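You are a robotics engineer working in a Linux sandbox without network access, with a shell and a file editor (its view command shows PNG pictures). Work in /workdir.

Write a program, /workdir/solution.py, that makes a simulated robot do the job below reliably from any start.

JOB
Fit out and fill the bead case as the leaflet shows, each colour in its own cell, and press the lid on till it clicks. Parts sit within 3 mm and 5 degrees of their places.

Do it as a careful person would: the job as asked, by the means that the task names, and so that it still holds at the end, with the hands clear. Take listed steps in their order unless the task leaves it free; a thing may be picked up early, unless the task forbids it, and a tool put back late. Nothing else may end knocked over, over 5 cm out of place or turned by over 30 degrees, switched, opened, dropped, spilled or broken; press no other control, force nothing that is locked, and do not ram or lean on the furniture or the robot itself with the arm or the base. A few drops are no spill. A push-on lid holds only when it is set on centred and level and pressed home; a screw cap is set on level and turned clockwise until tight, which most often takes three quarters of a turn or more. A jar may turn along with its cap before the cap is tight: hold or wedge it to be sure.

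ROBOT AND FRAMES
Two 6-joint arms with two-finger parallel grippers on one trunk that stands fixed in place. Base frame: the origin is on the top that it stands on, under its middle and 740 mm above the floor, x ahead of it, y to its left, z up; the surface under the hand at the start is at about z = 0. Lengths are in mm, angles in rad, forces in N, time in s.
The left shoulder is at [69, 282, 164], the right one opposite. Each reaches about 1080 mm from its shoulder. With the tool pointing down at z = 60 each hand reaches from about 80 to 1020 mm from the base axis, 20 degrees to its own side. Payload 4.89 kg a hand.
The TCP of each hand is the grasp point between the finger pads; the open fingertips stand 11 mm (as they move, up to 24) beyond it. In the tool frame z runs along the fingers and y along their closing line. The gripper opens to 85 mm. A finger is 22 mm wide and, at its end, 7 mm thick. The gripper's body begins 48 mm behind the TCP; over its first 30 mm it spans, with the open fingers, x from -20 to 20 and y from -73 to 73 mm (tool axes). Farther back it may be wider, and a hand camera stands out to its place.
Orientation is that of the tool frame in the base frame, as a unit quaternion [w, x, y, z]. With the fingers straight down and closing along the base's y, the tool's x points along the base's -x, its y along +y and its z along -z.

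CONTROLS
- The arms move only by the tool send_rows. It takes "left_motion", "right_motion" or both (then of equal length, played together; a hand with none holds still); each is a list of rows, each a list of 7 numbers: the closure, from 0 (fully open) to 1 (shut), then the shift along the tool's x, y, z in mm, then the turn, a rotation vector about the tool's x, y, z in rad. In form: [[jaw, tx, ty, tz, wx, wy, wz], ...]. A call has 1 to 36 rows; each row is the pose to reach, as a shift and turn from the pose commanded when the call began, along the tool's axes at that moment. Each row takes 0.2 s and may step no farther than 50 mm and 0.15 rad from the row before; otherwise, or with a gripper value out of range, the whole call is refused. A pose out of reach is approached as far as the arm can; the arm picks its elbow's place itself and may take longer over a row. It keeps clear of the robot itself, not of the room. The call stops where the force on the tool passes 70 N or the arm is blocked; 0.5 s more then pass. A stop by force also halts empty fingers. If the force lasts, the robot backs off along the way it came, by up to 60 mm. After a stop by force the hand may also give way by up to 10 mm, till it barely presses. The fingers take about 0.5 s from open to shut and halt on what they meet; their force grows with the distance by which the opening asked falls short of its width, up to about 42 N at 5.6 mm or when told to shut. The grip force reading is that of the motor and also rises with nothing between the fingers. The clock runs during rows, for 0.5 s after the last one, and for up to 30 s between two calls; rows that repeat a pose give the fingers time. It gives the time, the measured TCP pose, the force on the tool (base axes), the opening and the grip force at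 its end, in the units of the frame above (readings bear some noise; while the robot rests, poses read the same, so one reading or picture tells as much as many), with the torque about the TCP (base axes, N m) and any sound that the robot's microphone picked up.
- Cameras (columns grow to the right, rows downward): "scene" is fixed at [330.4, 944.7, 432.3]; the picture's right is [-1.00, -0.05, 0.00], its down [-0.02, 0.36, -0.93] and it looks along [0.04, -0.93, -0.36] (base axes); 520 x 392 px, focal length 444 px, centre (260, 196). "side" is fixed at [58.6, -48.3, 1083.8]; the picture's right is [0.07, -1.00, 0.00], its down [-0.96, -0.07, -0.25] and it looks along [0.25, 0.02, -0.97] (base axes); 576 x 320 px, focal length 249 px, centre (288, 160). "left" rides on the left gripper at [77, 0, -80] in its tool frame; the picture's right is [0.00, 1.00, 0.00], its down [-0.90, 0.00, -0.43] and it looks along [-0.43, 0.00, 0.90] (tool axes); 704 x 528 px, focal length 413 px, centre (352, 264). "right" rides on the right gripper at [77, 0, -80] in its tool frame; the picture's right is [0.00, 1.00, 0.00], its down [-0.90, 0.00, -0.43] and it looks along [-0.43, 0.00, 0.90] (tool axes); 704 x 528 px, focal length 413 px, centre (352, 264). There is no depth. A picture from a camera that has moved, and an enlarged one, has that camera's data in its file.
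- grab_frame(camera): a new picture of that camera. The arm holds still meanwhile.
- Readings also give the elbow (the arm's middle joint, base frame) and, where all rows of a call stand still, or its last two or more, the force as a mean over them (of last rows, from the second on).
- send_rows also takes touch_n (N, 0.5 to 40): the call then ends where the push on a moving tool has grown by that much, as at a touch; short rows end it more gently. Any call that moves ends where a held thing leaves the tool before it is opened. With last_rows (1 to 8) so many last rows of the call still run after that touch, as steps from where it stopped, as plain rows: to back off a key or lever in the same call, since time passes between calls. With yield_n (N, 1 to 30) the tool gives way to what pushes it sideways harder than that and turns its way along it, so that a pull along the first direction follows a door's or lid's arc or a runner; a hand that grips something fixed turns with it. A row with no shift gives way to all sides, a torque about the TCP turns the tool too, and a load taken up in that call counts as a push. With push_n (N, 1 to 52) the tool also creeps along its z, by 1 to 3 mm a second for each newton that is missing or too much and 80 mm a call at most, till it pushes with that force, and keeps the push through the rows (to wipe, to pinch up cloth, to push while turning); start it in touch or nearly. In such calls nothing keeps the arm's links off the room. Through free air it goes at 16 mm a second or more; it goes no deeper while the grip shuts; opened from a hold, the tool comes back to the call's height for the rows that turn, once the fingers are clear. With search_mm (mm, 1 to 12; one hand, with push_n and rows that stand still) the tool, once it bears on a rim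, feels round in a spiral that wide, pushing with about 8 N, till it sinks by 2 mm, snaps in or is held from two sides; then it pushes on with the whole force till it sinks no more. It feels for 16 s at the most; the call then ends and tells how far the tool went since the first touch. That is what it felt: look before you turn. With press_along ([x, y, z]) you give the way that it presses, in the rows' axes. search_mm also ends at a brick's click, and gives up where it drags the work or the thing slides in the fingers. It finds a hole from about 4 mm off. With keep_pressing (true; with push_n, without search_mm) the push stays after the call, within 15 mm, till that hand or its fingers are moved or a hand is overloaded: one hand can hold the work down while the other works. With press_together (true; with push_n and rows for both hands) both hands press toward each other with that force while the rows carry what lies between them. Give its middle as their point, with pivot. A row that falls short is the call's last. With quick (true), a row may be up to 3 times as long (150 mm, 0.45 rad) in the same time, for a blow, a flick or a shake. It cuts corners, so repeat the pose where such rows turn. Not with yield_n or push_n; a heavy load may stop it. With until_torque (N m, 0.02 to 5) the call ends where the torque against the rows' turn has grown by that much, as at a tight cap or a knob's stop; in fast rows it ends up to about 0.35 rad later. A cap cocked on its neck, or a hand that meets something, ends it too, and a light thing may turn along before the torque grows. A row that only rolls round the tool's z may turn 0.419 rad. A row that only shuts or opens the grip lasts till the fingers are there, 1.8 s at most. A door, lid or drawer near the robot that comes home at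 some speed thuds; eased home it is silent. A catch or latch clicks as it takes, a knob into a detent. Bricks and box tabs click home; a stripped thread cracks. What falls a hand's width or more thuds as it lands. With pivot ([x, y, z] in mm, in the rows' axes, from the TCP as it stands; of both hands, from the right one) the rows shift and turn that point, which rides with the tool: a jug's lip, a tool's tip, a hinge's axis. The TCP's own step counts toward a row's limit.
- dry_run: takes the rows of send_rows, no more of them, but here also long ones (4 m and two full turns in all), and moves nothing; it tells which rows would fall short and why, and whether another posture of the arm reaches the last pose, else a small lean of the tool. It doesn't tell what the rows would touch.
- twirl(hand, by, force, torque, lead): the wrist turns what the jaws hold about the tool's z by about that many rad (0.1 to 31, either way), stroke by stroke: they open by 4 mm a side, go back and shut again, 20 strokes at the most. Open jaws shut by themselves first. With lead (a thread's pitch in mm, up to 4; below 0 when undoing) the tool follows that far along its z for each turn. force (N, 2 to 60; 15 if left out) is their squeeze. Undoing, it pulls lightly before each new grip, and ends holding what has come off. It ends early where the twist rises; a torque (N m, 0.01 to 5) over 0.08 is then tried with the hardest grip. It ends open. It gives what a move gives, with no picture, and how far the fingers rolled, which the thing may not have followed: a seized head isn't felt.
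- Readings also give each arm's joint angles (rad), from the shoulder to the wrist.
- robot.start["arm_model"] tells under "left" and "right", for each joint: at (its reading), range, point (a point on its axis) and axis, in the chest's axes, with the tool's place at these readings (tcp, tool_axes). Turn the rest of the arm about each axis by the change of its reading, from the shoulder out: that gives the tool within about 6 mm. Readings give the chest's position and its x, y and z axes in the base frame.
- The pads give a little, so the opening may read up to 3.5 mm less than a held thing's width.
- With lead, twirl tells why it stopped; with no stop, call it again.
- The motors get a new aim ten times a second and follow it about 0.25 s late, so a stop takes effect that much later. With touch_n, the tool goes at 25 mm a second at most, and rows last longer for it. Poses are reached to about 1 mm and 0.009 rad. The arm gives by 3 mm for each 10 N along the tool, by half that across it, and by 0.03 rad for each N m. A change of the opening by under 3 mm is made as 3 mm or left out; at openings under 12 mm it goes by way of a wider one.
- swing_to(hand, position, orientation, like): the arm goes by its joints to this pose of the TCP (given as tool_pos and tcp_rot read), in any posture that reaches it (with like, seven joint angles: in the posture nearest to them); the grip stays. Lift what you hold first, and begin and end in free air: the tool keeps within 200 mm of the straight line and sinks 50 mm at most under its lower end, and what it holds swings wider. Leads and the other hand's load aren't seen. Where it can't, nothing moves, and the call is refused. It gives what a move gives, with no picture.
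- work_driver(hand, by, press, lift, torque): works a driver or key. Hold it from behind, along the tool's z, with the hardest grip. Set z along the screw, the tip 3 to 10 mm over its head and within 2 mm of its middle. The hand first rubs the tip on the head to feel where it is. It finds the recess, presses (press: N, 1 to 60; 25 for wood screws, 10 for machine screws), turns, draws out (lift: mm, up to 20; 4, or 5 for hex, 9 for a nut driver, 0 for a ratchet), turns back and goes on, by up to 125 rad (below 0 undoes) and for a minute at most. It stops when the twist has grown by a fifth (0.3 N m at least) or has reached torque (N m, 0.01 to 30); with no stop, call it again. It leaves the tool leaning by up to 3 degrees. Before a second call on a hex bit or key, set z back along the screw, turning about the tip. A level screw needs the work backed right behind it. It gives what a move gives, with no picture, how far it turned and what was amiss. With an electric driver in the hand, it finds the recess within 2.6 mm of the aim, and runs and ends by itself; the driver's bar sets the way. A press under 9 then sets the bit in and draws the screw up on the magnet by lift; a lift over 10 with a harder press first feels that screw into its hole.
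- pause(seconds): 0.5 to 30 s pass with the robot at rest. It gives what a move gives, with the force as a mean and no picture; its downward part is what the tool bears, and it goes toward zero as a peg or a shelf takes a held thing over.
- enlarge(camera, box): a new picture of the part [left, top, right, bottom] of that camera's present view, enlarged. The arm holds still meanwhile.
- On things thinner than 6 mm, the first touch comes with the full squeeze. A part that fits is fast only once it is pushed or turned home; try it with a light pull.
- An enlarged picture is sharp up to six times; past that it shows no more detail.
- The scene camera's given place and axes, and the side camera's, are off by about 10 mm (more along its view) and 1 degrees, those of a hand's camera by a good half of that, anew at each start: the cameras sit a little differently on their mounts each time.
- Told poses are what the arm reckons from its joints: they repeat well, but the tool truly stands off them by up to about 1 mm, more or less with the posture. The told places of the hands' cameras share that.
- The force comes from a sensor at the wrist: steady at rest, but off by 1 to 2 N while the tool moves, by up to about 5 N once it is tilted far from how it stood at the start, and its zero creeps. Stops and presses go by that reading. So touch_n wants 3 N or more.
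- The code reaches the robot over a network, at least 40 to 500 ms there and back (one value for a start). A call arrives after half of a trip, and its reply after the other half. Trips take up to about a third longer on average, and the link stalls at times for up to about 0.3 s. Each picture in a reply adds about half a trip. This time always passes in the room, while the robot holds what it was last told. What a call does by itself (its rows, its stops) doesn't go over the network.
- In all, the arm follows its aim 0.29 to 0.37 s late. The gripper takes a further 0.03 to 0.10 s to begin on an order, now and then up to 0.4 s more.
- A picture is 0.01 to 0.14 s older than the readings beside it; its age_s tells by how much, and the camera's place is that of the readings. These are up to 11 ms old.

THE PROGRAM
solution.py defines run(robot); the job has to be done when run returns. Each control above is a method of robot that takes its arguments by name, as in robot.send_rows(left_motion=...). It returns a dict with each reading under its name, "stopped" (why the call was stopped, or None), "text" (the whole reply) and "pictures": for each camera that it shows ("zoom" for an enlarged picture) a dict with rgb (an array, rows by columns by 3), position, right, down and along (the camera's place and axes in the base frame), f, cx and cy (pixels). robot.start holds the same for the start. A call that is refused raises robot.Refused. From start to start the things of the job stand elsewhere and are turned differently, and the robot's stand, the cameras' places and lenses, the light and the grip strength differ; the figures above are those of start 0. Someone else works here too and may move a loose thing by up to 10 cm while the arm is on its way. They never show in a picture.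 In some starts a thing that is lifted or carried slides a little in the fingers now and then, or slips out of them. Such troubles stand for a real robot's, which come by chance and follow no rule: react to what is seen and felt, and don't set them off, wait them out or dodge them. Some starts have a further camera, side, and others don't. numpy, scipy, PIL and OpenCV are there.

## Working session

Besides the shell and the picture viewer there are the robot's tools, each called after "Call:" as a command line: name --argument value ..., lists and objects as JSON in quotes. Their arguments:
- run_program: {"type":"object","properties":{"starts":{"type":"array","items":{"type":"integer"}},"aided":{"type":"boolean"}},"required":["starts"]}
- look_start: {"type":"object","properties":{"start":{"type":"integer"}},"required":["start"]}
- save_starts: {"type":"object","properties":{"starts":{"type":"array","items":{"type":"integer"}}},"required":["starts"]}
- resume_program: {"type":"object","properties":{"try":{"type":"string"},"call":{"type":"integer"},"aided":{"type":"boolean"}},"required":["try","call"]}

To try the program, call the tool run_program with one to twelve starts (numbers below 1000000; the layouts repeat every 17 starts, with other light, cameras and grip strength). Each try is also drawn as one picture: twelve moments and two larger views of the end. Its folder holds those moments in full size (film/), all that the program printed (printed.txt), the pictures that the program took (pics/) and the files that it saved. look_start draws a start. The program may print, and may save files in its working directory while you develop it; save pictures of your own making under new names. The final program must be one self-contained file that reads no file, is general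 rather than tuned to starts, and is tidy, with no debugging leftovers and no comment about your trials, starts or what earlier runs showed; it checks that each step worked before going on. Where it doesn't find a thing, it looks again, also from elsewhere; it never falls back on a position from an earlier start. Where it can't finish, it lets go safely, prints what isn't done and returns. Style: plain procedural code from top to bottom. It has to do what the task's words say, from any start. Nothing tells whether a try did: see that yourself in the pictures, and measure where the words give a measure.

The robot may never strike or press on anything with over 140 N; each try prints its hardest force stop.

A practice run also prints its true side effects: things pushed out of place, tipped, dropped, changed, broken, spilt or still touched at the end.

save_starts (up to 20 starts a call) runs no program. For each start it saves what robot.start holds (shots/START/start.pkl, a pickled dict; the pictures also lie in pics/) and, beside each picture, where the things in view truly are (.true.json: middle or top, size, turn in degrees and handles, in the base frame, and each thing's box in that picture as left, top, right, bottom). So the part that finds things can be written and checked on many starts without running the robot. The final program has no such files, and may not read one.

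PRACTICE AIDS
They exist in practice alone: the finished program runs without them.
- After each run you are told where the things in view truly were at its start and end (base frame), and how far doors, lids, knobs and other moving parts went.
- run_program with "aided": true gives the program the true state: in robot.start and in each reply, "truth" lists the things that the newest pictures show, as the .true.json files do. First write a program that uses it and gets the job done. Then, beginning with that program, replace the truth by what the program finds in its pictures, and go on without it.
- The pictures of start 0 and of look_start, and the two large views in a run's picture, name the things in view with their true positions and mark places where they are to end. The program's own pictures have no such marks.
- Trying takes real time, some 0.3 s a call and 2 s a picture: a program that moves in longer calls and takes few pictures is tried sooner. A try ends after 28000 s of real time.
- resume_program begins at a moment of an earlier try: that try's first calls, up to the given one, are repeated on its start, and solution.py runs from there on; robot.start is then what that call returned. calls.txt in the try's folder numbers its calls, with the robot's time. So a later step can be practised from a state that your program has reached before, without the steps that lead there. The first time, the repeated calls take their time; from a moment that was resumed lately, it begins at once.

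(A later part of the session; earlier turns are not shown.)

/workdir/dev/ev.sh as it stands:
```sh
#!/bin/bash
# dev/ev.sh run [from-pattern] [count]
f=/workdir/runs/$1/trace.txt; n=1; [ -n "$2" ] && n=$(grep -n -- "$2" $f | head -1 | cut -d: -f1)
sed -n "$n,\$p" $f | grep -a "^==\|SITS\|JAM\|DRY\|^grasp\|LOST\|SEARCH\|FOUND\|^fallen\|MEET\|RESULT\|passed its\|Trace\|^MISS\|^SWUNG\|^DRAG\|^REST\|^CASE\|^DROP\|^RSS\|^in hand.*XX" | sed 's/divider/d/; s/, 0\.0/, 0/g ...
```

```bash
cd /workdir && cat src/50_plan.py; cat src/lab_drop.py src/dev_trace.py
```

```text
# ---------------------------------------------------------------- choosing grasps

def gaps(points, name, p):
    """How far each point lies outside a part in this pose."""
    local, least = to_local(p, points), np.inf
    corner = 16.5 if kind_of(name) == "pot" else 0.0
    for middle, half in blocks_of(name):
        x, y, z = np.moveaxis(np.abs(local - middle) - half + [corner, corner, 0], -1, 0)
        across = np.hypot(np.maximum(x, 0), np.maximum(y, 0)) + np.minimum(np.maximum(x, y), 0) - corner
        least = np.minimum(least, np.hypot(np.maximum(across, 0), np.maximum(z, 0)) + np.minimum(np.maximum(across, z), 0))
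    return least


def free_space(points, *but):
    """How far each point lies from the leaflet and from all known parts but these."""
    least = leaflet_gaps(points)
    middle = points.reshape(-1, 3).mean(axis=0)
    radius = np.linalg.norm(points - middle, axis=-1).max()
    for name in state["things"]:
        p = where(name)
        if name not in but and apart(p, middle) < radius + np.hypot(*HALF[kind_of(name)][:2]) + 60:
            least = np.minimum(least, gaps(points, name, p))
    return least


def finger_points(width, wide):
    """Points on the outside of both fingers as they go from the wide opening to the part's width."""
    points = []
    for gap in np.unique(np.r_[np.arange(width, wide, 6), wide]):
        for rise in (0, 3, 6, 10, 14, 18, 23, 28, 33, 38):
            outside = [(x, 7) for x in np.linspace(-11, 11, 7)]
            if rise >= 6:
                outside += [(x, np.interp(rise, [6, 14], [10, 13.5])) for x in (-7.5, 0, 7.5)]
            points += [(x, side * (gap / 2 + y), rise - tip_reach(gap))
                       for x, y in outside + [(-11, 3), (11, 3), (-11, 0), (11, 0)] for side in (-1, 1)]
        links = [(x, y, rise) for x in (-7, 0, 7) for y, rise in ((19, 39), (24, 39), (24, 45), (24, 51))]
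        points += [(x, side * (gap / 2 + y), rise - tip_reach(gap)) for x, y, rise in links for side in (-1, 1)]
    return np.array(points)


def grasps_of(name):
    """The ways to hold a part, in its own axes.

    Each has the hand's pose, the part's width between the fingers, how wide they come in, a cost, and its use:
    whether the part can be put in like this, has to be set down and taken anew, or handed over.
    """
    kind, grasps = kind_of(name), []
    x, y, z = HALF[kind]

    def add(use, cost, point, depth, width, wides, face=(0, 0, 0), yaws=(0, 180), pitches=(0,)):
        for yaw in yaws:
            for pitch in pitches:
                at = compose(pose(*point, *face), pose(0, 0, 0, yaw, pitch))
                for wide in wides:
                    grasps.append({"pose": backed_off(at, tip_reach(width) - depth), "width": width, "wide": wide,
                                   "depth": depth, "use": use, "cost": cost + 0.6 * abs(pitch) + 1.5 * (wides[0] - wide)})

    if kind == "pot":
        around = range(-180, 180, 15)
        add("put in", 0, (0, 0, z), 8.5, 33, (52, 44, 38), yaws=around)
        add("set down", 35, (0, 0, 16), 13, 33, (52, 42), yaws=around, pitches=(-50, -35, -20, 20, 35, 50))
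        add("set down", 55, (0, 0, 15), 8, 33, (52, 42), yaws=around, pitches=(-50, -35, 35, 50))
        add("set down", 90, (0, 0, -12), 12, 32, (52, 42), (0, 0, 180), around, (-45, 45))
        add("set down", 200, (0, 0, -12), 6, 32, (52, 42), (0, 0, 180), around, (-25, 0, 25))
        for pitch in (-70, -90, -110):
            add("set down", 130, (0, 0, 10), 7, 33, (52, 42), (0, pitch, 0))
        add("set down", 160, (0, 0, 0), 7, 42, (58, 50), (0, -90, 0), (-90, 90))
    elif kind == "lid":
        add("put in", 0, (0, 0, z), 16, 14, (40,), pitches=(0, -15, 15))
    elif kind == "clip box":
        add("put in", 0, (0, 0, z), 10, 20, (42, 32, 26))
        for along in (-62, -35, 0, 35, 62):
            for depth, cost in ((14, 40), (8, 55)):
                add("set down", cost + abs(along) / 2, (along, 0, z), depth, 20, (42, 30), pitches=(0, -20, 20, -35, 35))
        for along in (-48, 48):
            for roll in (-90, 90):
                add("hand over", 90, (along, 0, 0), 6, 40, (60, 50), (0, 0, roll), pitches=(0, -15, 15))
        add("set down", 150, (0, 0, -z), 14, 20, (42, 30), (0, 0, 180))
    else:
        long = kind == "long divider"
        for along, cost in ((-9, 0), (9, 6), (-40, 12), (40, 25), (-68, 45), (68, 60)) if long else ():
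            for yaw, way in ((0, 1), (180, -1)):
                add("put in", cost, (along * way, 0, z), 15, 3, (24, 14), yaws=(yaw,))
        for along, yaw, cost in () if long else ((-21.5, 0, 4), (-21.5, 180, 0), (23, 0, 2), (23, 180, 6)):
            add("put in", cost, (along, 0, z), 15, 3, (24, 14), yaws=(yaw,), pitches=(0, -15, 15) if along < 0 else (0,))
        for along in (-78, -60, -40, 40, 60, 78) if long else (-46, -37, -28, 28, 37, 46):
            add("set down", 120, (along, 0, z), 9, 3, (20, 12), pitches=(0, -20, 20))
            add("set down", 120, (along, 0, -z), 9, 3, (20, 12), (0, 0, 180), pitches=(0, -20, 20))
            for roll in (-90, 90):
                for depth, cost in ((6, 70), (0.8, 80)):
                    add("hand over", cost + abs(along) / 2, (along, 0, 0), depth, 30, (44, 36), (0, 0, roll))
    return grasps


def effort(hand, p, back=60):
    """How awkward a pose is for an arm; infinite where it is out of the question."""
    gap = min(clearance(hand, p), clearance(hand, backed_off(p, back)))
    if gap < 4 or room(hand, p) < 3 or tilt(p) > 57:
        return np.inf
    twist = abs(unwound(hand, p)[3] + 25 * SIDE[hand])
    return 1.5 * max(0, 25 - gap) + 0.7 * max(0, 30 - room(hand, p)) + 0.06 * (twist + max(0, -p[1] * SIDE[hand]))


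def goals_for(name, grasp):
    """The poses in the case's axes in which the part, held like this, may be let go."""
    place, kind = PLACES[name], kind_of(name)
    turns = [0] if kind == "short divider" else [0, 180]
    if kind == "pot":
        turns = [turn - grasp["pose"][3] for turn in turns]
        if place[1] > 0:
            # There is no room for a finger at the back wall unless the pot leans away from it.
            place = compose(place + pose(0, -16, -21, roll=10), pose(0, 16, 21))
    return [compose(place, pose(0, 0, 0, turn)) for turn in turns]


def best_goal(hand, name, grasp):
    """The effort of the easiest of these goals, and that goal."""
    goals = goals_for(name, grasp)
    efforts = [effort(hand, compose(compose(where("case"), goal), grasp["pose"]) + UP * 15) for goal in goals]
    return min(efforts), goals[int(np.argmin(efforts))]


def hand_room(name, at, width, wide):
    """The least gap that a hand in this pose leaves to the table and to all things but one, as its fingers move."""
    points = to_world(at, finger_points(width, wide))
    spheres = to_world(at, HAND_SPHERES[2:, :3])
    body = np.minimum(free_space(spheres, name), spheres[:, 2]) - HAND_SPHERES[2:, 3]
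    return min(free_space(points, name).min(), points[:, 2].min(), body.min())


def choose_grasps(name):
    """The hands and grasps with which the part can be taken where it lies, the best first."""
    p, options = where(name), []
    for grasp in grasps_of(name):
        at = compose(p, grasp["pose"])
        if tilt(at) > 57:
            continue
        for hand in HANDS:
            cost = grasp["cost"] + effort(hand, at) + 0.4 * tilt(at) + (0 if hand == state["busy"] else 3)
            cost += 12 * state["failed"].count((name, hand, grasp["use"]))
            if grasp["use"] == "put in" and cost < np.inf:
                cost += best_goal(hand, name, grasp)[0]
            if cost < np.inf:
                options.append((cost, hand, grasp))
    ranked = []
    for cost, hand, grasp in sorted(options, key=lambda option: option[0]):
        if len(ranked) >= 8 and cost > sorted(entry[0] for entry in ranked)[7]:
            break
        gap = hand_room(name, compose(p, grasp["pose"]), grasp["width"], grasp["wide"])
        if gap > (0.3 if grasp["width"] == 30 else 1.0):
            ranked.append((cost + 5 * max(0, 6 - gap), hand, grasp))
    return [entry[1:] for entry in sorted(ranked, key=lambda entry: entry[0])[:8]]


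def frame_of(name):
    """Points along a part's edges."""
    x, y, z = HALF[kind_of(name)]
    return drum(x, -z, z)[::5] if kind_of(name) == "pot" else np.vstack([block(x * k / 6, y, -z, z) for k in range(7)])


def room_to_take(name, p):
    """The most room that open fingers would have beside a part if it lay flat at this place."""
    x, y, z = HALF[kind_of(name)]
    on_rack = "rack" in state["things"] and gaps(to_world(p, frame_of(name)) * [1, 1, 0], "rack", where("rack")).min() < 0.5
    fingers, rooms = finger_points(2 * z + 14, 2 * z + 14), [0]
    for along in (-0.85, -0.5, 0.5, 0.85):
        at = compose(pose(p[0], p[1], 23 + 12 * on_rack + y, p[3]), pose(along * x, 0, 0))
        if min(effort(hand, at + pose(0, 0, 0, turn)) for hand in HANDS for turn in (0, 180)) < np.inf:
            rooms.append(free_space(to_world(at, fingers), name, *["rack"] * int(on_rack)).min())
    return max(rooms)


def drags(name):
    """Ways to draw a lying part under the shut fingertips to where it can be taken: hand, first and last pose."""
    p, options = where(name), []
    frame = to_world(p, frame_of(name))
    but = (name, "rack") if p[2] > HALF[kind_of(name)][1] + 3 else (name,)
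    least = min(free_space(frame, *but).min(), 1) - 1.5
    for heading in np.radians(p[3] + np.arange(0, 360, 22.5)):
        for run in range(10, 171, 10):
            shift = run * np.array([np.cos(heading), np.sin(heading), 0])
            if free_space(frame + shift, *but).min() < least or (frame + shift)[:, 0].min() < 90:
                break
            space = min(room_to_take(name, p + pose(*shift)), 20) if run % 20 == 0 else 0
            for along in (0, -0.3, 0.3, -0.6, 0.6) if space > 3 else ():
                point = to_world(p, [along * HALF[kind_of(name)][0], 0, 0])
                options.append((0.15 * run + 15 * abs(along) - space, point + [0, 0, tip_reach(0) + 1], shift))
    found = []
    for _, point, shift in sorted(options, key=lambda option: option[0])[:40]:
        starts = [(hand, pose(*point, p[3] + turn)) for hand in HANDS for turn in (0, 180, 90, -90)]
        for hand, start in sorted(starts, key=lambda entry: effort(*entry)):
            end = start + pose(*shift)
            if max(effort(hand, start), effort(hand, end)) < np.inf and all(
                    hand_room(name, at, 0, 0) > 0.5 for at in steps(start, [start, end], 15)):
                found.append((hand, start, end))
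                break
        if len(found) == 3:
            break
    return found


def free_spots(name, near):
    """Places on the table where the part has room, the nearest roomy ones first."""
    spots = np.stack(np.meshgrid(np.arange(160, 480, 20), np.arange(-320, 321, 20), 12), axis=-1).reshape(-1, 3)
    space = free_space(spots.astype(float), name)
    costs = 0.25 * np.hypot(*(spots[:, :2] - near[:2]).T) - np.minimum(space, 100) + 0.3 * np.maximum(240 - spots[:, 0], 0)
    return [spots[i] for i in np.argsort(costs) if space[i] > 35]


def retaking(name, p):
    """How awkward it would be to take the part again from this pose."""
    if kind_of(name) != "pot" or tilt(p) < 45:
        return min(min(effort(hand, pose(p[0], p[1], 56, p[3])) for hand in HANDS), 60)
    heading = np.degrees(np.arctan2(axes(p)[1, 2], axes(p)[0, 2]))
    leaning = [pose(*to_world(p, [0, 0, 24])[:2], 26, heading + turn, pitch) for turn, pitch in ((0, 45), (180, -45))]
    return min(min(effort(hand, at) for hand in HANDS for at in leaning), 200)


def resting_options(hand, name, grasp):
    """Poses on free table in which the held part can be let go: standing if it can be, else leaning or as it hangs."""
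    now, frame = state["at"][hand], frame_of(name)
    if kind_of(name) == "pot":
        rests = [compose(pose(0, 0, 0, 0, pitch), pose(0, 0, 0, -grasp["pose"][3])) for pitch in (0, 90, -90)]
    else:
        rests = [pose(0, 0, 0, roll=roll) for roll in (0, 145, -145)]
    for rest in rests + [inverse(grasp["pose"]) * [0, 0, 0, 1, 1, 1]]:
        fingers = to_world(compose(rest, grasp["pose"]), finger_points(grasp["width"], grasp["width"] + 10))
        height = max(-to_world(rest, frame)[:, 2].min(), 0.5 - fingers[:, 2].min())
        options = []
        for spot in free_spots(name, now)[:30]:
            for yaw in range(-180, 180, 30):
                p = compose(pose(spot[0], spot[1], height, yaw), rest)
                at = compose(p, grasp["pose"])
                cost = effort(hand, at)
                space = free_space(to_world(p, frame), name).min() if cost < np.inf else 0
                if space > 12:
                    cost += retaking(name, p) + 0.1 * abs(unwound(hand, at)[3] - now[3])
                    options.append((cost + 0.15 * apart(at, now) - 0.8 * min(space, 60) + 0.4 * max(0, 260 - spot[0]), p))
        options = [p for _, p in sorted(options, key=lambda option: option[0])[:30]]
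        yield from [p for p in options if hand_room(name, compose(p, grasp["pose"]), grasp["width"], grasp["width"] + 10) > 0.3][:5]


def meetings(giver, name, grasp):
    """Ways to pass the held part to the other hand, the best first: the part's pose and the other hand's grasp."""
    taker, now, options = OTHER[giver], state["at"][giver], []
    holds_for = [other for other in grasps_of(name) if other["use"] == "put in" and not other["pose"][4]
                 and other["wide"] in (24, 42) and abs(other["pose"][0] - grasp["pose"][0]) > 44]
    holds_for = [(best_goal(taker, name, other)[0] + other["cost"], other) for other in holds_for]
    # The part's top leans toward the taker, and the face that the giver is on toward the giver.
    face = np.sign(grasp["pose"][1])
    for x in range(200, 401, 50):
        for y in range(-200, 201, 50):
            space = min(free_space(np.array([[x, y, 12.0]]), name)[0], 70)
            for turn in (0, -25, 25):
                p = pose(x, y, 115, turn + (0 if face == SIDE[giver] else 180), 0, 45 * face)
                at = compose(p, grasp["pose"])
                cost = effort(giver, at) + 0.05 * apart(at, now) - 0.4 * space
                for more, other in holds_for if cost < np.inf else ():
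                    options.append((cost + more + effort(taker, compose(p, other["pose"]), 120), p, other))
    return [option[1:] for option in sorted(options, key=lambda option: option[0])[:6] if option[0] < np.inf]


def aim(target, yaw, pitch, distance):
    """The pose from which the hand's camera sees the target, a little above the middle of its picture."""
    turn = axes(pose(0, 0, 0, yaw, pitch))
    sight = turn @ CAMERA_AXES @ [0, -0.15, 1]
    return pose(*(np.asarray(target[:3]) - sight * distance - turn @ CAMERA_PLACE), yaw, pitch)


def viewpoints(hand, p, distance):
    """For each of four sides of a part, the poses from which the camera sees it obliquely from there."""
    sides = []
    for side in (90, -90, 0, 180):
        poses = [aim(p, p[3] + side + turn, pitch, distance + more)
                 for more in (0, 70) for off in (0, -30, 30) for turn, pitch in ((off, -15), (off, 5), (off + 180, 55))]
        sides.append([q for q in poses if effort(hand, q, 0) < 40 and lowest(hand, q) > 68 and q[0] > 90 and abs(q[1]) < 470])
    return sides

# ---- drop lab: lets parts go in the middle of a carry, to practise the recovery
import random
LAB = {"left": None}
_move, _set_load, _fit_in = move, set_load, fit_in
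def set_load(hand, name, grasp):
    _set_load(hand, name, grasp)
    if name in LAB["todo"]:
        LAB["todo"].remove(name); LAB["left"] = (hand, LAB["rng"].choice([LAB["rng"].uniform(20, 70), LAB["rng"].uniform(50, 130), LAB["rng"].uniform(70, 260)]))
def move(hand, poses, stride=30.0, rest=0, **options):
    if LAB["left"] and LAB["left"][0] == hand and len(state["load"][hand]) and not options:
        path = steps(state["at"][hand], poses, stride); run_ = np.cumsum([np.linalg.norm(b[:3] - a[:3]) for a, b in zip([state["at"][hand]] + path, path)])
        if run_[-1] >= LAB["left"][1]:
            k = int(np.argmax(run_ >= LAB["left"][1])); LAB["left"] = None
            if k > 1: _move(hand, path[:k - 1], 1e3)
            state["jaw"][hand] = opening(hand) + 14; _move(hand, path[max(k - 1, 0):k + 1], 1e3, rest=2)
            state["jaw"][hand] = 0; _move(hand, [state["at"][hand] + UP * 25], rest=3)
            note("DROP", state["at"][hand]); return "dropped"
        LAB["left"] = (hand, LAB["left"][1] - run_[-1])
    elif options and LAB["left"] and len(state["load"][hand]): LAB["left"] = None
    return _move(hand, poses, stride, rest, **options)
_take = take
def take(name):
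    if name not in LAB["dragged"] and tilt(where(name)) > 12 and "pot" not in name and LAB["rng"].random() < 0.6:
        LAB["dragged"].append(name); drag(name)
        if name not in state["things"]: return None
    return _take(name)
LAB["dragged"] = []
def do_the_job():
    for hand in HANDS: move(hand, [state["at"][hand] * [1, 1, 0, 1, 1, 1] + UP * 345])
    for hand in HANDS: park(hand)
    learn_the_table()
    LAB["rng"] = random.Random(int(abs(where("case")[0]) * 1000))
    pots = [n for n in PLACES if "pot" in n]
    names = [n for n in PLACES if "divider" in n] + sorted(LAB["rng"].sample(pots, 3), key=pots.index) + ["clip box", "lid"]
    LAB["todo"] = list(names)
    for step in STEPS:
        todo = [n for n in step if n in names]
        for attempt in range(3):
            for name in todo:
                if name not in state["seated"]: fit_in(name, attempt > 0)
        for name in todo: note("RESULT", name, name in state["seated"]); name in state["seated"] or print("FAILED", name, end="; ")
        if todo and "divider" in todo[0] and any(n not in state["seated"] for n in todo): break

# ---- development only
import pickle, traceback
LOG = [0]; TRUTH = []
_f = None
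def note(*a):
    global _f
    if _f is None:
        _f = open("trace.txt", "w")
    print(*[np.round(x, 1).tolist() if isinstance(x, np.ndarray) else (round(float(x), 2) if isinstance(x, (float, np.floating)) else x) for x in a], file=_f, flush=True)
def _truth(reply):
    t = reply.get("truth"); t = t["things"] if isinstance(t, dict) else t
    if t: TRUTH[:] = t
def trace(kind, hand, p, reply):
    extra = [l for l in reply["text"].split("\n") if not l.startswith(("left_", "right_", "left j", "right j", "chest", "time_s"))]
    note("   ", reply["time_s"], hand[0], p, "err", measured(hand)[:3] - p[:3], "F", reply[hand + "_contact_force"], "op", reply[hand + "_opening"], reply[hand + "_grasp_force"], *extra)
def keep(hand, reply):
    import inspect
    _truth(reply); picture = reply["pictures"][hand]
    tag = ">".join(f.function for f in inspect.stack(0)[2:7] if f.function not in ("<listcomp>", "<genexpr>", "fit_in", "do_the_job", "run", "_run"))
    ok, png = cv2.imencode(".png", picture["rgb"][..., ::-1], [cv2.IMWRITE_PNG_COMPRESSION, 1])
    entry = (dict(tag=tag, hand=hand, pic={k: v for k, v in picture.items() if k != "rgb"}, png=png, truth=reply.get("truth"),
                    read={k: v for k, v in state["reply"].items() if k not in ("pictures", "truth", "text")},
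                    things={k: where(k) for k in state["things"]}, seated=dict(state["seated"])))
    with open("log.pkl", "ab") as f: pickle.dump(entry, f)
    pickle.dump({k: state[k] for k in ("mount", "gain", "leaflet")}, open("cal.pkl", "wb"))
    note("  pic", LOG[0], tag, hand); LOG[0] += 1
def _nearest(name, p):
    n = {"pot": "bead pot", "case": "bead case", "lid": "case lid"}.get(kind_of(name), kind_of(name))
    c = [t for t in TRUTH if t["name"] == n]
    return min(c, key=lambda t: np.linalg.norm(np.array(t["centre"]) - p[:3])) if c else None
def off_truth(name, p):
    t = _nearest(name, p)
    return "" if t is None else f"| true {np.round(to_local(p * [1,1,1,1,0,0], t['centre']), 1).tolist()} yaw {wrap(t['yaw'] - p[3], 180):.1f} tilt {t['tilt']}"
def off_place(name):
    c = _nearest("case", np.zeros(3))
    if c is None: return ""
    c = pose(*c["centre"], c["yaw"]); c[:3] = to_world(c, [0, .5, 0]); p = compose(c, PLACES[name]); t = _nearest(name, p)
    return "" if t is None else f"| true {np.round(to_local(p, t['centre']), 1).tolist()} yaw {wrap(t['yaw'] - p[3], 180):.1f} tilt {t['tilt']}"
_run = run
def run(robot):
    try:
        _run(robot)
    except Exception:
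        traceback.print_exc(); note(traceback.format_exc())
    import resource, time; note("RSS", resource.getrusage(0).ru_maxrss // 1000, "CPU", time.process_time())
```

```bash
cd /workdir && sed -n 1,330p src/60_job.py
```

```text
# ---------------------------------------------------------------- looking

TABLE_MIDDLE, TABLE_SPAN = (280, 0), 520
SURVEY = [(440, 330, 340, 20), (440, 80, 340, 20), (300, 40, 340, 30), (330, 230, 330, 40), (340, 230, 190, 60)]
AROUND_CASE = [(0, 25, 300), (0, -15, 260), (-80, 0, 240), (-150, 5, 260), (-80, 35, 250), (70, 0, 240)]


def look(hand):
    reply = state["robot"].grab_frame(camera=hand)
    keep(hand, reply)
    return view_from(hand, reply["pictures"][hand], opening(hand))


def work_with(hand):
    if not park(OTHER[hand]):
        raise RuntimeError(f"the {OTHER[hand]} arm can't get out of the way")
    state["busy"] = hand


def hand_for(p):
    return state["busy"] if abs(p[1]) < 120 else "left" if p[1] > 0 else "right"


def look_from(hand, poses):
    return [look(hand) for p in poses if travel(hand, p) is None]


def survey(hand):
    """Views of one hand's half of the table."""
    work_with(hand)
    state["jaw"][hand] = 85
    return look_from(hand, [pose(x, y * SIDE[hand], z, 0, pitch) for x, y, z, pitch in SURVEY])


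def look_at(hand, p, distance, count):
    """Views of a place from this many sides."""
    views = []
    for poses in viewpoints(hand, p, distance):
        for q in poses[:3] if len(views) < count else ():
            stop = travel(hand, q)
            if stop is None:
                views.append(look(hand))
            if stop != "no way":
                break
    return views


def learn_the_table():
    """Calibrate both hands' cameras on the case and find the parts.  Returns whether the case was found."""
    views = []
    for hand in reversed(HANDS):
        wide = survey(hand)
        balance(wide)
        for guess in standing_seeds(views + wide, "case", TABLE_MIDDLE, TABLE_SPAN, 3):
            state["mount"][hand] = np.zeros(6)
            close = look_from(hand, [aim(guess + UP * 14, yaw * SIDE[hand], pitch, far) for yaw, pitch, far in AROUND_CASE])
            if len(close) >= 3:
                case, support = calibrate(close + wide, calibrate(close, guess)[0])
                note("calibrated", hand, state["mount"][hand], support, case)
                if support > 0.55:
                    break
        else:
            return False
        views += wide + close
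    state["leaflet"] = leaflet_foot(views)
    note("leaflet", state["leaflet"])
    things = state["things"]
    things["case"] = right_way_round(views, "case", case)
    for name in ["rack", *PLACES]:
        p = locate(views, name, TABLE_MIDDLE, TABLE_SPAN)
        note("found", name, p)
        if p is not None:
            things[name] = p
    order_dividers()
    return True


def order_dividers():
    """Number the dividers from the long ones' end of the rack on, so that each is taken with one side free."""
    things = state["things"]
    long, short = ([name for name in step if name in things] for step in STEPS[:2])
    if long and short:
        way = np.mean([things[name] for name in short], axis=0) - np.mean([things[name] for name in long], axis=0)
        for names in (long, short):
            things.update(zip(names, sorted((things[name] for name in names), key=lambda p: p[:2] @ way[:2])))


def find_case(views):
    """Find the case anew in these views.  Returns whether it is found."""
    before = where("case")
    p = locate(views, "case", before, 170) if views else None
    note("CASE", before, p)
    if p is not None:
        state["things"]["case"] = pose(*p[:3], before[3] + wrap(p[3] - before[3], 180))
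    return p is not None


def update_case(views, name="case"):
    """Fit the case anew.  Returns how far it has moved, or None if it isn't there."""
    before = where("case")
    p, support = fit(views, name, before, (4, 4, 0, 2, 0, 0), (14, 5, 3))
    note("case", p - before, support)
    if support < 0.55:
        return None
    state["things"]["case"] = p
    return apart(p, before) + 1.5 * abs(wrap(p[3] - before[3]))


def update_part(views, name):
    """Fit a resting part anew.  Returns how far it has moved, or None if it isn't there."""
    before = where(name)
    if kind_of(name) == "pot" and tilt(before) > 170:
        return 0.0
    p, support = fit(views, name, before, (4, 4, 0, 0 if kind_of(name) == "pot" else 2, 0, 0), (14, 5, 3))
    shift = to_local(before, p[:3])
    note("part", name, shift, wrap(p[3] - before[3]), support, off_truth(name, p))
    if support < 0.4:
        return None
    if "divider" in name and len(views) == 1 and abs(shift[1]) < 2.5:
        # Seen edge on, a divider's ends are less sure than its sides.
        limit = np.array([1 if "long" in name else 0.2, 3, 3])
        p[:3] = to_world(before, np.clip(shift, -limit, limit))
    state["things"][name] = p
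    return apart(p, before)


def refresh(views, place):
    """Fit the things about a place anew, since what fell there may have shifted them."""
    for name in state["things"]:
        if name not in state["seated"] and apart(where(name), place) < 170:
            if name != "case":
                update_part(views, name)
            elif "lid" in state["things"] and update_case(views) is None:
                find_case(views)


def sits_right(views, name):
    """Whether the part is seen in its place, a pot anywhere in its cell; if so it counts as seated there."""
    kind, place = kind_of(name), PLACES[name]
    doubt = (6, 6, 2, 0, 0, 0) if kind == "pot" else (2, 3, 2, 2, 2, 0) if len(views) > 1 else (3, 3, 0, 2, 0, 0)
    p, support = fit(views, name, compose(where("case"), place), doubt, (22, 8, 3) if kind == "pot" else (12, 5, 3))
    error = compose(inverse(compose(where("case"), place)), p)
    note("SITS", name, error, support, off_place(name))
    if support < 0.35 or np.abs(error[:2]).max() > {"pot": 10, "lid": 6}.get(kind, 3.5) or np.abs(error[2:]).max() > 3.5:
        return False
    if kind == "long divider" and tilt(right_way_round(views, name, p)) > 90:
        return False
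    state["seated"][name] = compose(place, error * [1, 1, 0, 0, 0, 0])
    return True


def search(name):
    """Find a part anew, first about where it was last known and then on the whole table.  Returns whether it is found."""
    state["seated"].pop(name, None)
    last = state["things"].pop(name, None)
    note("SEARCH", name, last)
    views = []
    for place in (last, None, None):
        if place is None:
            views = survey(OTHER[state["busy"]]) + survey(OTHER[state["busy"]])
            place = locate_fallen(views, name, TABLE_MIDDLE, TABLE_SPAN)
        for distance, span in ((290, 230), (220, 70)) if place is not None else ():
            hand = hand_for(place)
            work_with(hand)
            state["jaw"][hand] = 85
            closer = look_at(hand, pose(place[0], place[1], 20, place[3]), distance, 4)
            refresh(closer, place)
            views = closer if len(closer) > 2 else views + closer
            place = locate_fallen(views, name, place, span) if views else None
            if place is None:
                break
        if place is not None:
            note("FOUND", name, place, off_truth(name, place))
            state["things"][name] = place
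            if name != "lid" and np.linalg.norm(place[:3] - to_world(where("case"), PLACES[name][:3])) < 12:
                sits_right(views, name)
            return True
    return False


def examine(name):
    """Look at a short divider from both sides to see which of its ends is notched."""
    hand = hand_for(where(name))
    work_with(hand)
    views = look_at(hand, where(name), 190, 2)
    if not views or update_part(views, name) is None:
        return search(name)
    state["things"][name] = right_way_round(views, name, where(name))
    return True


# ---------------------------------------------------------------- taking and carrying

def holds(hand, grasp):
    return abs(opening(hand) - grasp["width"]) < (1.7 if grasp["width"] < 5 else 3.5)


def set_load(hand, name, grasp):
    corners = to_local(grasp["pose"], frame_of(name))
    state["load"][hand], state["held"][hand] = np.c_[corners, np.zeros(len(corners))], (name, grasp)
    state["sag"][hand] = 2 if kind_of(name) == "pot" else 45 if grasp["use"] == "hand over" else 18
    state["things"].pop(name, None)


def unload(hand):
    """Count the hand as empty; the part is taken to be where the hand had it."""
    name, grasp = state["held"][hand]
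    state["things"][name] = compose(state["at"][hand], inverse(grasp["pose"]))
    state["load"][hand], state["held"][hand] = np.zeros((0, 4)), None


def way_out(hand, p):
    """Poses that lead up from this one until the hand and its load are above everything on the table."""
    tops = [to_world(where(name), frame_of(name))[:, 2].max() for name in state["things"] if apart(where(name), p) < 400]
    height = max(tops + [52]) + 9
    for back in (0, 30, 60, 90):
        aside = backed_off(p + UP * 12, back)
        above = aside + UP * max(0, height - lowest(hand, aside))
        if clearance(hand, above) > min(12, clearance(hand, p) - 3):
            break
    return [aside, above]


def withdraw(hand):
    """Take the empty hand out the way it came, and up."""
    back = backed_off(state["at"][hand], 30)
    move(hand, [back, *way_out(hand, back)], rest=1)


def recover(hand, name):
    """After a part has slipped from the fingers, let it come to rest and find it."""
    note("LOST", name, state["at"][hand])
    unload(hand)
    move(hand, way_out(hand, state["at"][hand]), rest=8)
    return search(name)


def drag(name):
    """Draw a part that leaves the fingers no room to where it does, and find it there.  Returns whether it is found."""
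    lying = kind_of(name) not in ("pot", "lid") and tilt(where(name)) > 45 and where(name)[2] < 24
    for hand, start, end in drags(name) if lying else ():
        work_with(hand)
        state["jaw"][hand] = 0
        start, end = unwound(hand, start), unwound(hand, end)
        note("DRAG", name, hand, start, end)
        if travel(hand, way_out(hand, start)[1]) is None and in_reach(hand, [start, end]):
            settle(hand, start + UP * 24)
            move(hand, [start - UP * 4], stride=3, touch_n=4)
            move(hand, [state["at"][hand] + end - start], stride=4, push_n=3)
            resync(hand)
            withdraw(hand)
            state["things"][name] = where(name) + (end - start) * [1, 1, 0, 0, 0, 0]
            return search(name)
    return False


def hover(name):
    """Bring a hand over the part, ready to take it.  Returns the hand and the grasp, or None."""
    for hand, grasp in choose_grasps(name):
        work_with(hand)
        at = unwound(hand, compose(where(name), grasp["pose"]))
        start = backed_off(at, 75)
        above = start if lowest(hand, start) > 60 else way_out(hand, start)[1]
        state["jaw"][hand] = grasp["wide"]
        if travel(hand, above) is None and in_reach(hand, [start, at, at + UP * 12]):
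            note("grasp", name, hand, grasp["use"], grasp["wide"], at)
            return hand, grasp
    return None


def close_on(hand, name, grasp):
    """Go in, checking on the way that the part is still there, and shut the fingers.  Returns whether they hold it."""
    def target():
        return unwound(hand, compose(where(name), grasp["pose"]))

    for back in (75, 28):
        settle(hand, backed_off(target(), back))
        moved = update_part([look(hand)], name)
        if moved is None or moved > 5:
            return False
    at = target()
    settle(hand, backed_off(at, 24))
    if grasp["depth"] < 1:
        # A divider that lies flat is taken with the fingertips brushing what it lies on; they reach out as they shut.
        if move(hand, [backed_off(at, -4)], stride=3, touch_n=4):
            move(hand, [backed_off(state["at"][hand], 1.2)])
    else:
        move(hand, [at], stride=8, touch_n=8)
    if to_local(at, measured(hand)[:3])[2] < 4:
        grip(hand, 0)
        if holds(hand, grasp):
            return True
        grip(hand, grasp["wide"])
    state["failed"].append((name, hand, grasp["use"]))
    return False


def take(name):
    """Pick a part up.  Returns the hand and the grasp, or None."""
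    for _ in range(5):
        choice = hover(name)
        if choice is None:
            return None
        hand, grasp = choice
        if close_on(hand, name, grasp):
            set_load(hand, name, grasp)
            move(hand, [state["at"][hand] + UP * 12], stride=8) or move(hand, way_out(hand, state["at"][hand] - UP * 12), rest=1)
            if holds(hand, grasp):
                return hand, grasp
            found = recover(hand, name)
        else:
            withdraw(hand)
            found = search(name)
        if not found or name in state["seated"]:
            return None
    return None


def set_down(hand, name, grasp):
    """Put the held part on free table.  Returns whether it stands there."""
    for p in resting_options(hand, name, grasp) if holds(hand, grasp) else ():
        at = unwound(hand, compose(p, grasp["pose"]))
        note("REST", name, p, at)
        above = way_out(hand, at)[1]
        above[2] = max(above[2], min(state["at"][hand][2], above[2] + 30))
        if travel(hand, above) is None or not holds(hand, grasp):
            break
    else:
```

```bash
cd /workdir && sed -n 331,610p src/60_job.py
```

```text
        at = state["at"][hand] - UP * (lowest(hand, state["at"][hand]) + state["sag"][hand])
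    if holds(hand, grasp):
        move(hand, [at + UP * 14, at - UP * 10], stride=5, touch_n=4)
    kept = holds(hand, grasp)
    unload(hand)
    grip(hand, grasp["width"] + 10)
    withdraw(hand)
    standing = kept and "divider" not in name and tilt(where(name)) < 3 and where(name)[2] < HALF[kind_of(name)][2] + 3
    if standing:
        state["things"][name] = where(name) * [1, 1, 0, 1, 0, 0] + UP * HALF[kind_of(name)][2]
    return standing


def swung(hand, name, grasp):
    """The grasp on a part's edges as the hand's own camera sees it, for the part may swing between the pads."""
    view, pads = look(hand), backed_off(measured(hand), -20)
    held = compose(inverse(pads), compose(measured(hand), inverse(grasp["pose"])))
    fits = [fit([view], name, compose(pads, compose(pose(0, 0, 0, 0, swing), held)), (3, 1, 4, 1, 8, 0), (22, 8, 3), pads)
            for swing in (0, -10, 10, -20, 20, -30, 30)]
    p, support = max(fits, key=lambda entry: entry[1])
    note("SWUNG", compose(compose(inverse(pads), p), inverse(held)), support, off_truth(name, p))
    return {**grasp, "pose": compose(inverse(p), measured(hand))} if support > 0.45 else grasp


def hand_over(giver, name, grasp):
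    """Pass a part that is held by its edges to the other hand.  Returns that hand and its grasp, or None."""
    taker = OTHER[giver]
    for p, other in meetings(giver, name, grasp):
        at = unwound(giver, compose(p, grasp["pose"]))
        note("MEET", p, at)
        if travel(giver, at) is None and holds(giver, grasp):
            settle(giver, at)
            grasp = swung(giver, name, grasp)
            set_load(giver, name, grasp)
            to = unwound(taker, compose(compose(measured(giver), inverse(grasp["pose"])), other["pose"]))
            points, radii = spheres_of(giver, at)
            state["shun"][taker] = [(point, point, radius) for point, radius in zip(points, radii)]
            state["jaw"][taker] = other["wide"]
            stop = travel(taker, backed_off(to, 120))
            state["shun"][taker] = []
            if not stop and holds(giver, grasp):
                settle(taker, backed_off(to, 35))
                stop = move(taker, [to], stride=6, touch_n=6) or grip(taker, 0)
                if not stop and holds(taker, other):
                    unload(giver)
                    grip(giver, grasp["width"] + 16)
                    set_load(taker, name, other)
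                    move(giver, [backed_off(at, 25)], stride=6)
                    move(giver, [backed_off(at, 140)])
                    work_with(taker)
                    return taker, {**other, "doubt": 3}
                grip(taker, other["wide"])
                move(taker, [backed_off(to, 120)])
            work_with(giver)
        if not holds(giver, grasp):
            recover(giver, name)
            return None
    set_down(giver, name, grasp) or search(name)
    return None


# ---------------------------------------------------------------- putting in

def in_hand(view, hand, name, grasp):
    """The grasp as the hand's own camera sees it, and how far the part has slid out of the fingers.

    The part is then marked as being in the way of that view.
    """
    kind = kind_of(name)
    guess = compose(measured(hand), inverse(grasp["pose"]))
    doubt = (3, 3, 3, 0, 0, 0) if kind == "pot" else (2, 1, 3, 1, 2, 0)
    p, support = fit([view], name, guess, doubt, (14, 5, 3))
    level, slide = state["at"][hand] * [0, 0, 0, 1, 0, 0], abs(p[2] - guess[2])
    error = np.r_[to_local(level, p[:3] - guess[:3])[:2], 0, wrap(p[3] - guess[3]), 0, 0] * (support > 0.5)
    note("in hand", to_local(level, p[:3] - guess[:3]), wrap(p[3:] - guess[3:]), support, off_truth(name, guess))
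    limit = (5, 2, 0, 0, 0, 0) if kind == "pot" else (grasp.get("doubt", 0.4), 1.5, 0, 1, 0, 0)
    error = np.clip(error, np.negative(limit), limit)
    p = guess + np.r_[to_world(level, error[:3]), error[3:]]
    if kind != "lid":
        x, y, z = HALF[kind]
        view["in the way"] = [to_world(p, drum(x, -z, z) if kind == "pot" else block(x, y, -z, z))]
        view.pop("hidden")
    return compose(inverse(p), measured(hand)), slide


def line_up(hand, name, grasp, goal, height):
    """Bring the held part over its goal by sight.  Returns the hand's pose at the goal, or None."""
    def target(held):
        return unwound(hand, compose(compose(where("case"), goal), held))

    for _ in range(4):
        above = target(grasp["pose"]) + UP * height
        if travel(hand, compose(above, pose(-20, 0, 0)) * [1, 1, 0, 1, 1, 1] + UP * (above[2] + 4)) or not holds(hand, grasp):
            return None
        view = look(hand)
        held, slide = in_hand(view, hand, name, grasp)
        if slide > 4.5 and kind_of(name) != "pot" and state["jams"].count(name) < 2:
            return None
        before = where("case")
        moved = update_case([view], "veiled case" if name == "lid" else "case")
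        if name == "lid" and moved is not None and moved < 2.5:
            state["things"]["case"] = before
        if moved is None:
            work_with(OTHER[hand])
            found = find_case(look_at(OTHER[hand], before, 330, 3))
            work_with(hand)
            if not found:
                return None
        elif moved < 5:
            at = target(held)
            return at if settle(hand, at + UP * height) is None else None
    return None


def lower(hand, name, at):
    """Lower the held part into its place.  Returns whether it got there."""
    kind = kind_of(name)
    if kind == "lid":
        return press_lid(hand, at)
    if kind == "clip box":
        # The channel is too narrow for the fingers, which stop just above the case's rim.
        at = at + UP * (53.5 + tip_reach(20) - at[2])
        move(hand, [at], stride=4, touch_n=5)
        return measured(hand)[2] - at[2] < 3
    move(hand, [at - UP * 2.5], stride=4, touch_n=5 if kind == "pot" else 10)
    note("lowered", measured(hand)[2] - at[2])
    return measured(hand)[2] - at[2] < 9


def press_lid(hand, at):
    """Set the lid on and press it down by steps.  Returns whether it clicked."""
    move(hand, [at - UP * 3], stride=2, touch_n=5)
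    note("lid touch", measured(hand)[2] - at[2])
    for _ in range(12):
        heard = state["reply"]["text"]
        if "snap" in heard or "click" in heard:
            move(hand, [state["at"][hand] - UP * 2, at - UP * 0.5])
            return True
        if state["reply"][hand + "_contact_force"][2] > 40:
            break
        move(hand, [state["at"][hand] - UP * 2], rest=1)
    return False


def check(hand, name):
    """Rise from the part just let go and look at it.  Returns whether it sits in its place."""
    kind = kind_of(name)
    move(hand, [state["at"][hand] + UP * 12], stride=4)
    move(hand, [state["at"][hand] + UP * 45])
    state["jaw"][hand] = 60
    move(hand, [compose(state["at"][hand], pose(-20, 0, 0)) * [1, 1, 1, 1, 0, 0] + UP * 30], rest=1)
    views = [look(hand)]
    if "divider" in kind:
        views += look_at(hand, compose(where("case"), PLACES[name]), 210, 1)
    if kind != "lid":
        update_case(views)
    return sits_right(views, name)


def centre(hand, name):
    """Push a pot toward the middle of its cell with the inside of one finger.  Returns whether it was pushed."""
    error = state["seated"][name][:2] - PLACES[name][:2]
    goal, options = compose(where("case"), PLACES[name]), []
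    for axis in np.flatnonzero(np.abs(error) > 1.4):
        way = -np.sign(error[axis]) * np.eye(6)[axis]
        for wide in range(41, 80, 3):
            for yaw in (90 - 90 * axis, -90 - 90 * axis):
                end = pose(*(error * (1 - np.abs(way[:2]))), 16 + tip_reach(wide), yaw) + way * (wide / 2 - 16.7)
                path = [unwound(hand, compose(goal, end - way * run)) for run in (abs(error[axis]) + 2.5, 0, 2)]
                gap = min(free_space(to_world(p, finger_points(wide, wide)), name).min() for p in path)
                if gap > 0.5 and effort(hand, path[0]) < np.inf:
                    options.append((effort(hand, path[0]) - 10 * min(gap, 4) - 20 * abs(error[axis]), wide, path))
    if not options or np.linalg.norm(error) < 1.9:
        return False
    _, state["jaw"][hand], (start, end, back) = min(options, key=lambda option: option[0])
    if travel(hand, start + UP * 40) or settle(hand, start + UP * 16):
        return False
    move(hand, [start], stride=4, touch_n=4) or move(hand, [end, end, end, back], stride=1.5)
    return True


def put_in(hand, name, grasp):
    """Put the held part in its place and let go.  Returns whether it got there.

    One that won't go down has likely shifted in the fingers, so it is set down to be taken anew;
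    later tries are aimed a little to either side.
    """
    kind, jams = kind_of(name), state["jams"].count(name)
    height = (15 if kind == "lid" else 57) + state["sag"][hand]
    along, across = [(0, 0), (0, 0), (2, 0), (-2, 0), (0, 0), (0, 1.5), (0, -1.5)][jams % 7]
    held = {**grasp, "doubt": 3} if jams % 7 == 1 else grasp
    if kind == "short divider" and jams % 7 == 4:
        # Its notched end may have been mistaken.
        held = {**grasp, "pose": compose(pose(0, 0, 0, 180), grasp["pose"])}
    cost, goal = best_goal(hand, name, held)
    at = line_up(hand, name, held, compose(goal, pose(along, across, 0)), height) if cost < np.inf else None
    home = at is not None and lower(hand, name, at)
    if not holds(hand, grasp):
        recover(hand, name)
        return False
    if not home:
        note("JAM", name, at is None)
        state["jams"].append(name)
        if at is not None:
            move(hand, [at + UP * (height + 25)], stride=10)
        set_down(hand, name, grasp) or search(name)
        return False
    unload(hand)
    grip(hand, {"pot": 37.5, "clip box": 24.5, "lid": 40}.get(kind, 14))
    if kind == "pot" and PLACES[name][1] > 0:
        move(hand, [state["at"][hand] + np.r_[axes(where("case")) @ [0, 3, 3], 0, 0, 0]], stride=1.5)
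    return True


def fit_in(name, again):
    """Take one part, put it in its place and see that it sits there."""
    note("==", name)
    if again or name not in state["things"]:
        search(name)
    elif kind_of(name) == "short divider" and tilt(where(name)) < 1:
        examine(name)
    for _ in range(8):
        if name not in state["things"] or name in state["seated"]:
            break
        held = take(name)
        if held is None:
            if again and name in state["things"] and name not in state["seated"] and drag(name):
                continue
            break
        if held[1]["use"] == "hand over":
            held = hand_over(held[0], name, held[1])
        if held and held[1]["use"] == "set down":
            set_down(held[0], name, held[1]) or search(name)
        elif held and put_in(held[0], name, held[1]):
            check(held[0], name) or search(name)
    for _ in range(3):
        if kind_of(name) == "pot" and name in state["seated"] and centre(state["busy"], name):
            check(state["busy"], name) or search(name)


def do_the_job():
    for hand in HANDS:
        move(hand, [state["at"][hand] * [1, 1, 0, 1, 1, 1] + UP * 345])
    for hand in HANDS:
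        park(hand)
    if not learn_the_table():
        return
    for step in STEPS:
        for attempt in range(4):
            for name in step:
                if name not in state["seated"]:
                    fit_in(name, attempt > 0)
        if any(name not in state["seated"] for name in step):
            return


def run(robot):
    state.update(robot=robot, reply=robot.start, busy="right", leaflet=(520, 0), things={}, seated={}, failed=[], jams=[], gain={})
    for key, value in (("jaw", 85), ("mount", np.zeros(6)), ("load", np.zeros((0, 4))), ("sag", 0), ("held", None), ("shun", [])):
        state[key] = dict.fromkeys(HANDS, value)
    state["commanded"] = {hand: measured(hand) for hand in HANDS}
    state["at"] = {hand: measured(hand) * [1, 1, 1, 0, 0, 0] for hand in HANDS}
    try:
        do_the_job()
    except (robot.Refused, RuntimeError) as trouble:
        print("Giving up:", trouble)
    for hand in sorted(HANDS, key=lambda hand: hand != state["busy"]):
        if state["held"][hand]:
            set_down(hand, *state["held"][hand])
        park(hand)
    missing = [name for name in PLACES if name not in state["seated"]]
    print("Not in place: " + ", ".join(missing) if missing else "The case is filled and its lid is on.")
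```

```bash
cd /workdir && W=150 dev/ev.sh 022_start29 "== red pot" 70
```

```text
== red pot
grasp red pot right put in 52 [313.6, -221.4, 56.7, 29.6, 0, 0]
DROP [322.7, -167.5, 145.8, 41.7, 0, -2.0]
LOST red pot [322.7, -167.5, 145.8, 41.7, 0, -2.0]
SEARCH red pot [323.6, -168.4, 110.2, 11.7, -1.0, -1.7]
fallen red pot 1.0 [307.2, -163.5, 16.9, -143.8, 86.8, 26.4]
fallen red pot 0.95 [276.3, -168.9, 18.9, -113.2, 82.7, -123.5]
FOUND red pot [307.6, -163.3, 17.0, -169.9, 90.0, 0] | true [-1.2, 1.0, 0] yaw 89.9 tilt 88
grasp red pot right set down 52 [297.8, -165.0, 33.2, 10.1, 0, 0]
REST red pot [280.0, -220.0, 17.0, 120.0, 90.0, 0] [275.0, -211.3, 33.2, -60.0, 0, 0]
SEARCH red pot [280.0, -220.0, 16.0, 120.0, 90.0, 0]
fallen red pot 1.0 [279.4, -221.3, 16.6, -163.1, 84.3, 77.4]
fallen red pot 1.0 [279.1, -221.4, 16.3, 46.8, 83.6, -71.2]
FOUND red pot [279.3, -221.8, 17.0, 118.2, 90.0, 0] | true [-1.0, -1.4, -1.0] yaw 89.8 tilt 88
grasp red pot right set down 52 [267.6, -200.0, 28.6, -61.8, -40.0, 0]
SEARCH red pot [279.3, -221.8, 17.0, 118.2, 90.0, 0]
fallen red pot 0.98 [279.3, -221.5, 16.4, 51.3, 86.8, -67.7]
fallen red pot 1.0 [263.9, -193.7, 19.0, 159.4, 85.1, -139.8]
FOUND red pot [279.4, -221.5, 17.0, 119.0, 90.0, 0] | true [-1.2, -1.2, -1.0] yaw 89.0 tilt 88
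grasp red pot right set down 52 [267.4, -199.9, 28.6, -61.0, -40.0, 0]
SEARCH red pot [279.7, -221.8, 17.0, 119.0, 90.0, 0]
fallen red pot 1.0 [279.0, -221.7, 16.3, 60.6, 88.6, -57.1]
fallen red pot 1.0 [279.4, -221.3, 16.5, 148.1, 87.6, 29.0]
FOUND red pot [279.5, -221.7, 17.0, 118.7, 90.0, 0] | true [-1.0, -1.2, -1.0] yaw 89.3 tilt 88
grasp red pot right set down 52 [267.6, -200.0, 28.6, -61.3, -40.0, 0]
SEARCH red pot [279.7, -221.5, 17.0, 118.7, 90.0, 0]
fallen red pot 1.0 [279.2, -221.5, 16.0, -172.3, 86.0, 69.3]
fallen red pot 1.0 [279.3, -221.5, 16.5, 46.5, 84.2, -72.0]
FOUND red pot [279.4, -221.8, 17.0, 118.6, 90.0, 0] | true [-0.9, -1.3, -1.0] yaw 89.4 tilt 88
grasp red pot right set down 52 [267.6, -200.1, 28.6, -61.4, -40.0, 0]
SEARCH red pot [279.7, -222.0, 17.0, 118.6, 90.0, 0]
fallen red pot 1.0 [279.0, -221.6, 16.5, 90.7, 88.8, -27.1]
fallen red pot 1.0 [279.3, -221.5, 16.5, 45.5, 86.0, -73.2]
FOUND red pot [279.4, -221.6, 17.0, 118.8, 90.0, 0] | true [-1.1, -1.2, -1.0] yaw 89.2 tilt 88
grasp red pot right set down 52 [267.5, -200.0, 28.6, -61.2, -40.0, 0]
SEARCH red pot [279.8, -222.1, 17.0, 118.8, 90.0, 0]
fallen red pot 1.0 [279.3, -221.5, 16.3, 86.1, 88.2, -32.9]
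fallen red pot 0.98 [279.3, -221.3, 16.7, 150.9, 88.0, 32.0]
FOUND red pot [279.5, -221.5, 17.0, 118.8, 90.0, 0] | true [-1.2, -1.1, -1.0] yaw 89.2 tilt 88
== green pot
grasp green pot right set down 52 [120.9, -258.4, 46.5, -104.4, -20.0, 0]
DROP [120.8, -258.3, 109.0, -104.4, -20.0, 0]
LOST green pot [120.8, -258.3, 109.0, -104.4, -20.0, 0]
SEARCH green pot [119.9, -261.7, 83.5, 0.6, 0, 0]
fallen green pot 1.0 [119.1, -269.0, 21.0, 0.1, 0.5, 1.9]
fallen green pot 1.0 [119.8, -269.0, 20.8, 1.9, -1.2, 1.8]
FOUND green pot [119.6, -269.4, 21.0, 0, 0, 0] | true [1.4, -0.6, 0] yaw -59.0 tilt 0
grasp green pot right set down 52 [121.3, -266.4, 46.5, -120.0, -20.0, 0]
REST green pot [300.0, -320.0, 21.0, 30.0, 0, 0] [300.0, -316.5, 46.5, -90.0, -20.0, 0]
grasp green pot right put in 52 [300.0, -320.0, 56.7, 30.0, 0, 0]
SITS green pot [-0.3, -4.9, -0.6, 0, 0, 0] 0.81 | true [1.3, -5.3, 0] yaw -57.0 tilt 0
SITS green pot [-0.7, -2.1, -0.7, 0, 0, 0] 0.7 | true [0.3, -2.3, 0] yaw -56.0 tilt 0
SITS green pot [-0.8, -1.4, -0.6, 0, 0, 0] 0.7 | true [0.3, -1.3, 0] yaw -56.0 tilt 0
== red pot
SEARCH red pot [278.9, -221.3, 17.0, 118.8, 90.0, 0]
fallen red pot 1.0 [279.3, -221.4, 16.6, -175.6, 87.3, 64.8]
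fallen red pot 1.0 [279.3, -221.4, 16.3, -174.3, 85.4, 66.7]
FOUND red pot [279.5, -221.6, 17.0, 118.8, 90.0, 0] | true [-1.1, -1.1, -1.0] yaw 89.2 tilt 88
grasp red pot right set down 52 [267.6, -199.9, 28.6, -61.2, -40.0, 0]
SEARCH red pot [280.1, -222.2, 17.0, 118.8, 90.0, 0]
fallen red pot 1.0 [278.9, -221.7, 16.4, 66.9, 88.3, -50.5]
fallen red pot 1.0 [279.4, -221.3, 16.4, 79.8, 87.7, -39.3]
FOUND red pot [279.5, -221.6, 17.0, 118.8, 90.0, 0] | true [-1.0, -1.1, -1.0] yaw 89.2 tilt 88
grasp red pot right set down 52 [267.6, -200.0, 28.6, -61.2, -40.0, 0]
SEARCH red pot [280.1, -222.3, 17.0, 118.8, 90.0, 0]
fallen red pot 1.0 [278.9, -221.6, 16.6, 156.5, 89.0, 38.3]
fallen red pot 1.0 [279.2, -221.4, 16.2, 89.9, 88.4, -28.9]
FOUND red pot [279.3, -221.7, 17.0, 118.6, 90.0, 0] | true [-1.0, -1.4, -1.0] yaw 89.4 tilt 88
grasp red pot right set down 52 [267.5, -200.0, 28.6, -61.4, -40.0, 0]
SEARCH red pot [280.0, -222.2, 17.0, 118.6, 90.0, 0]
```

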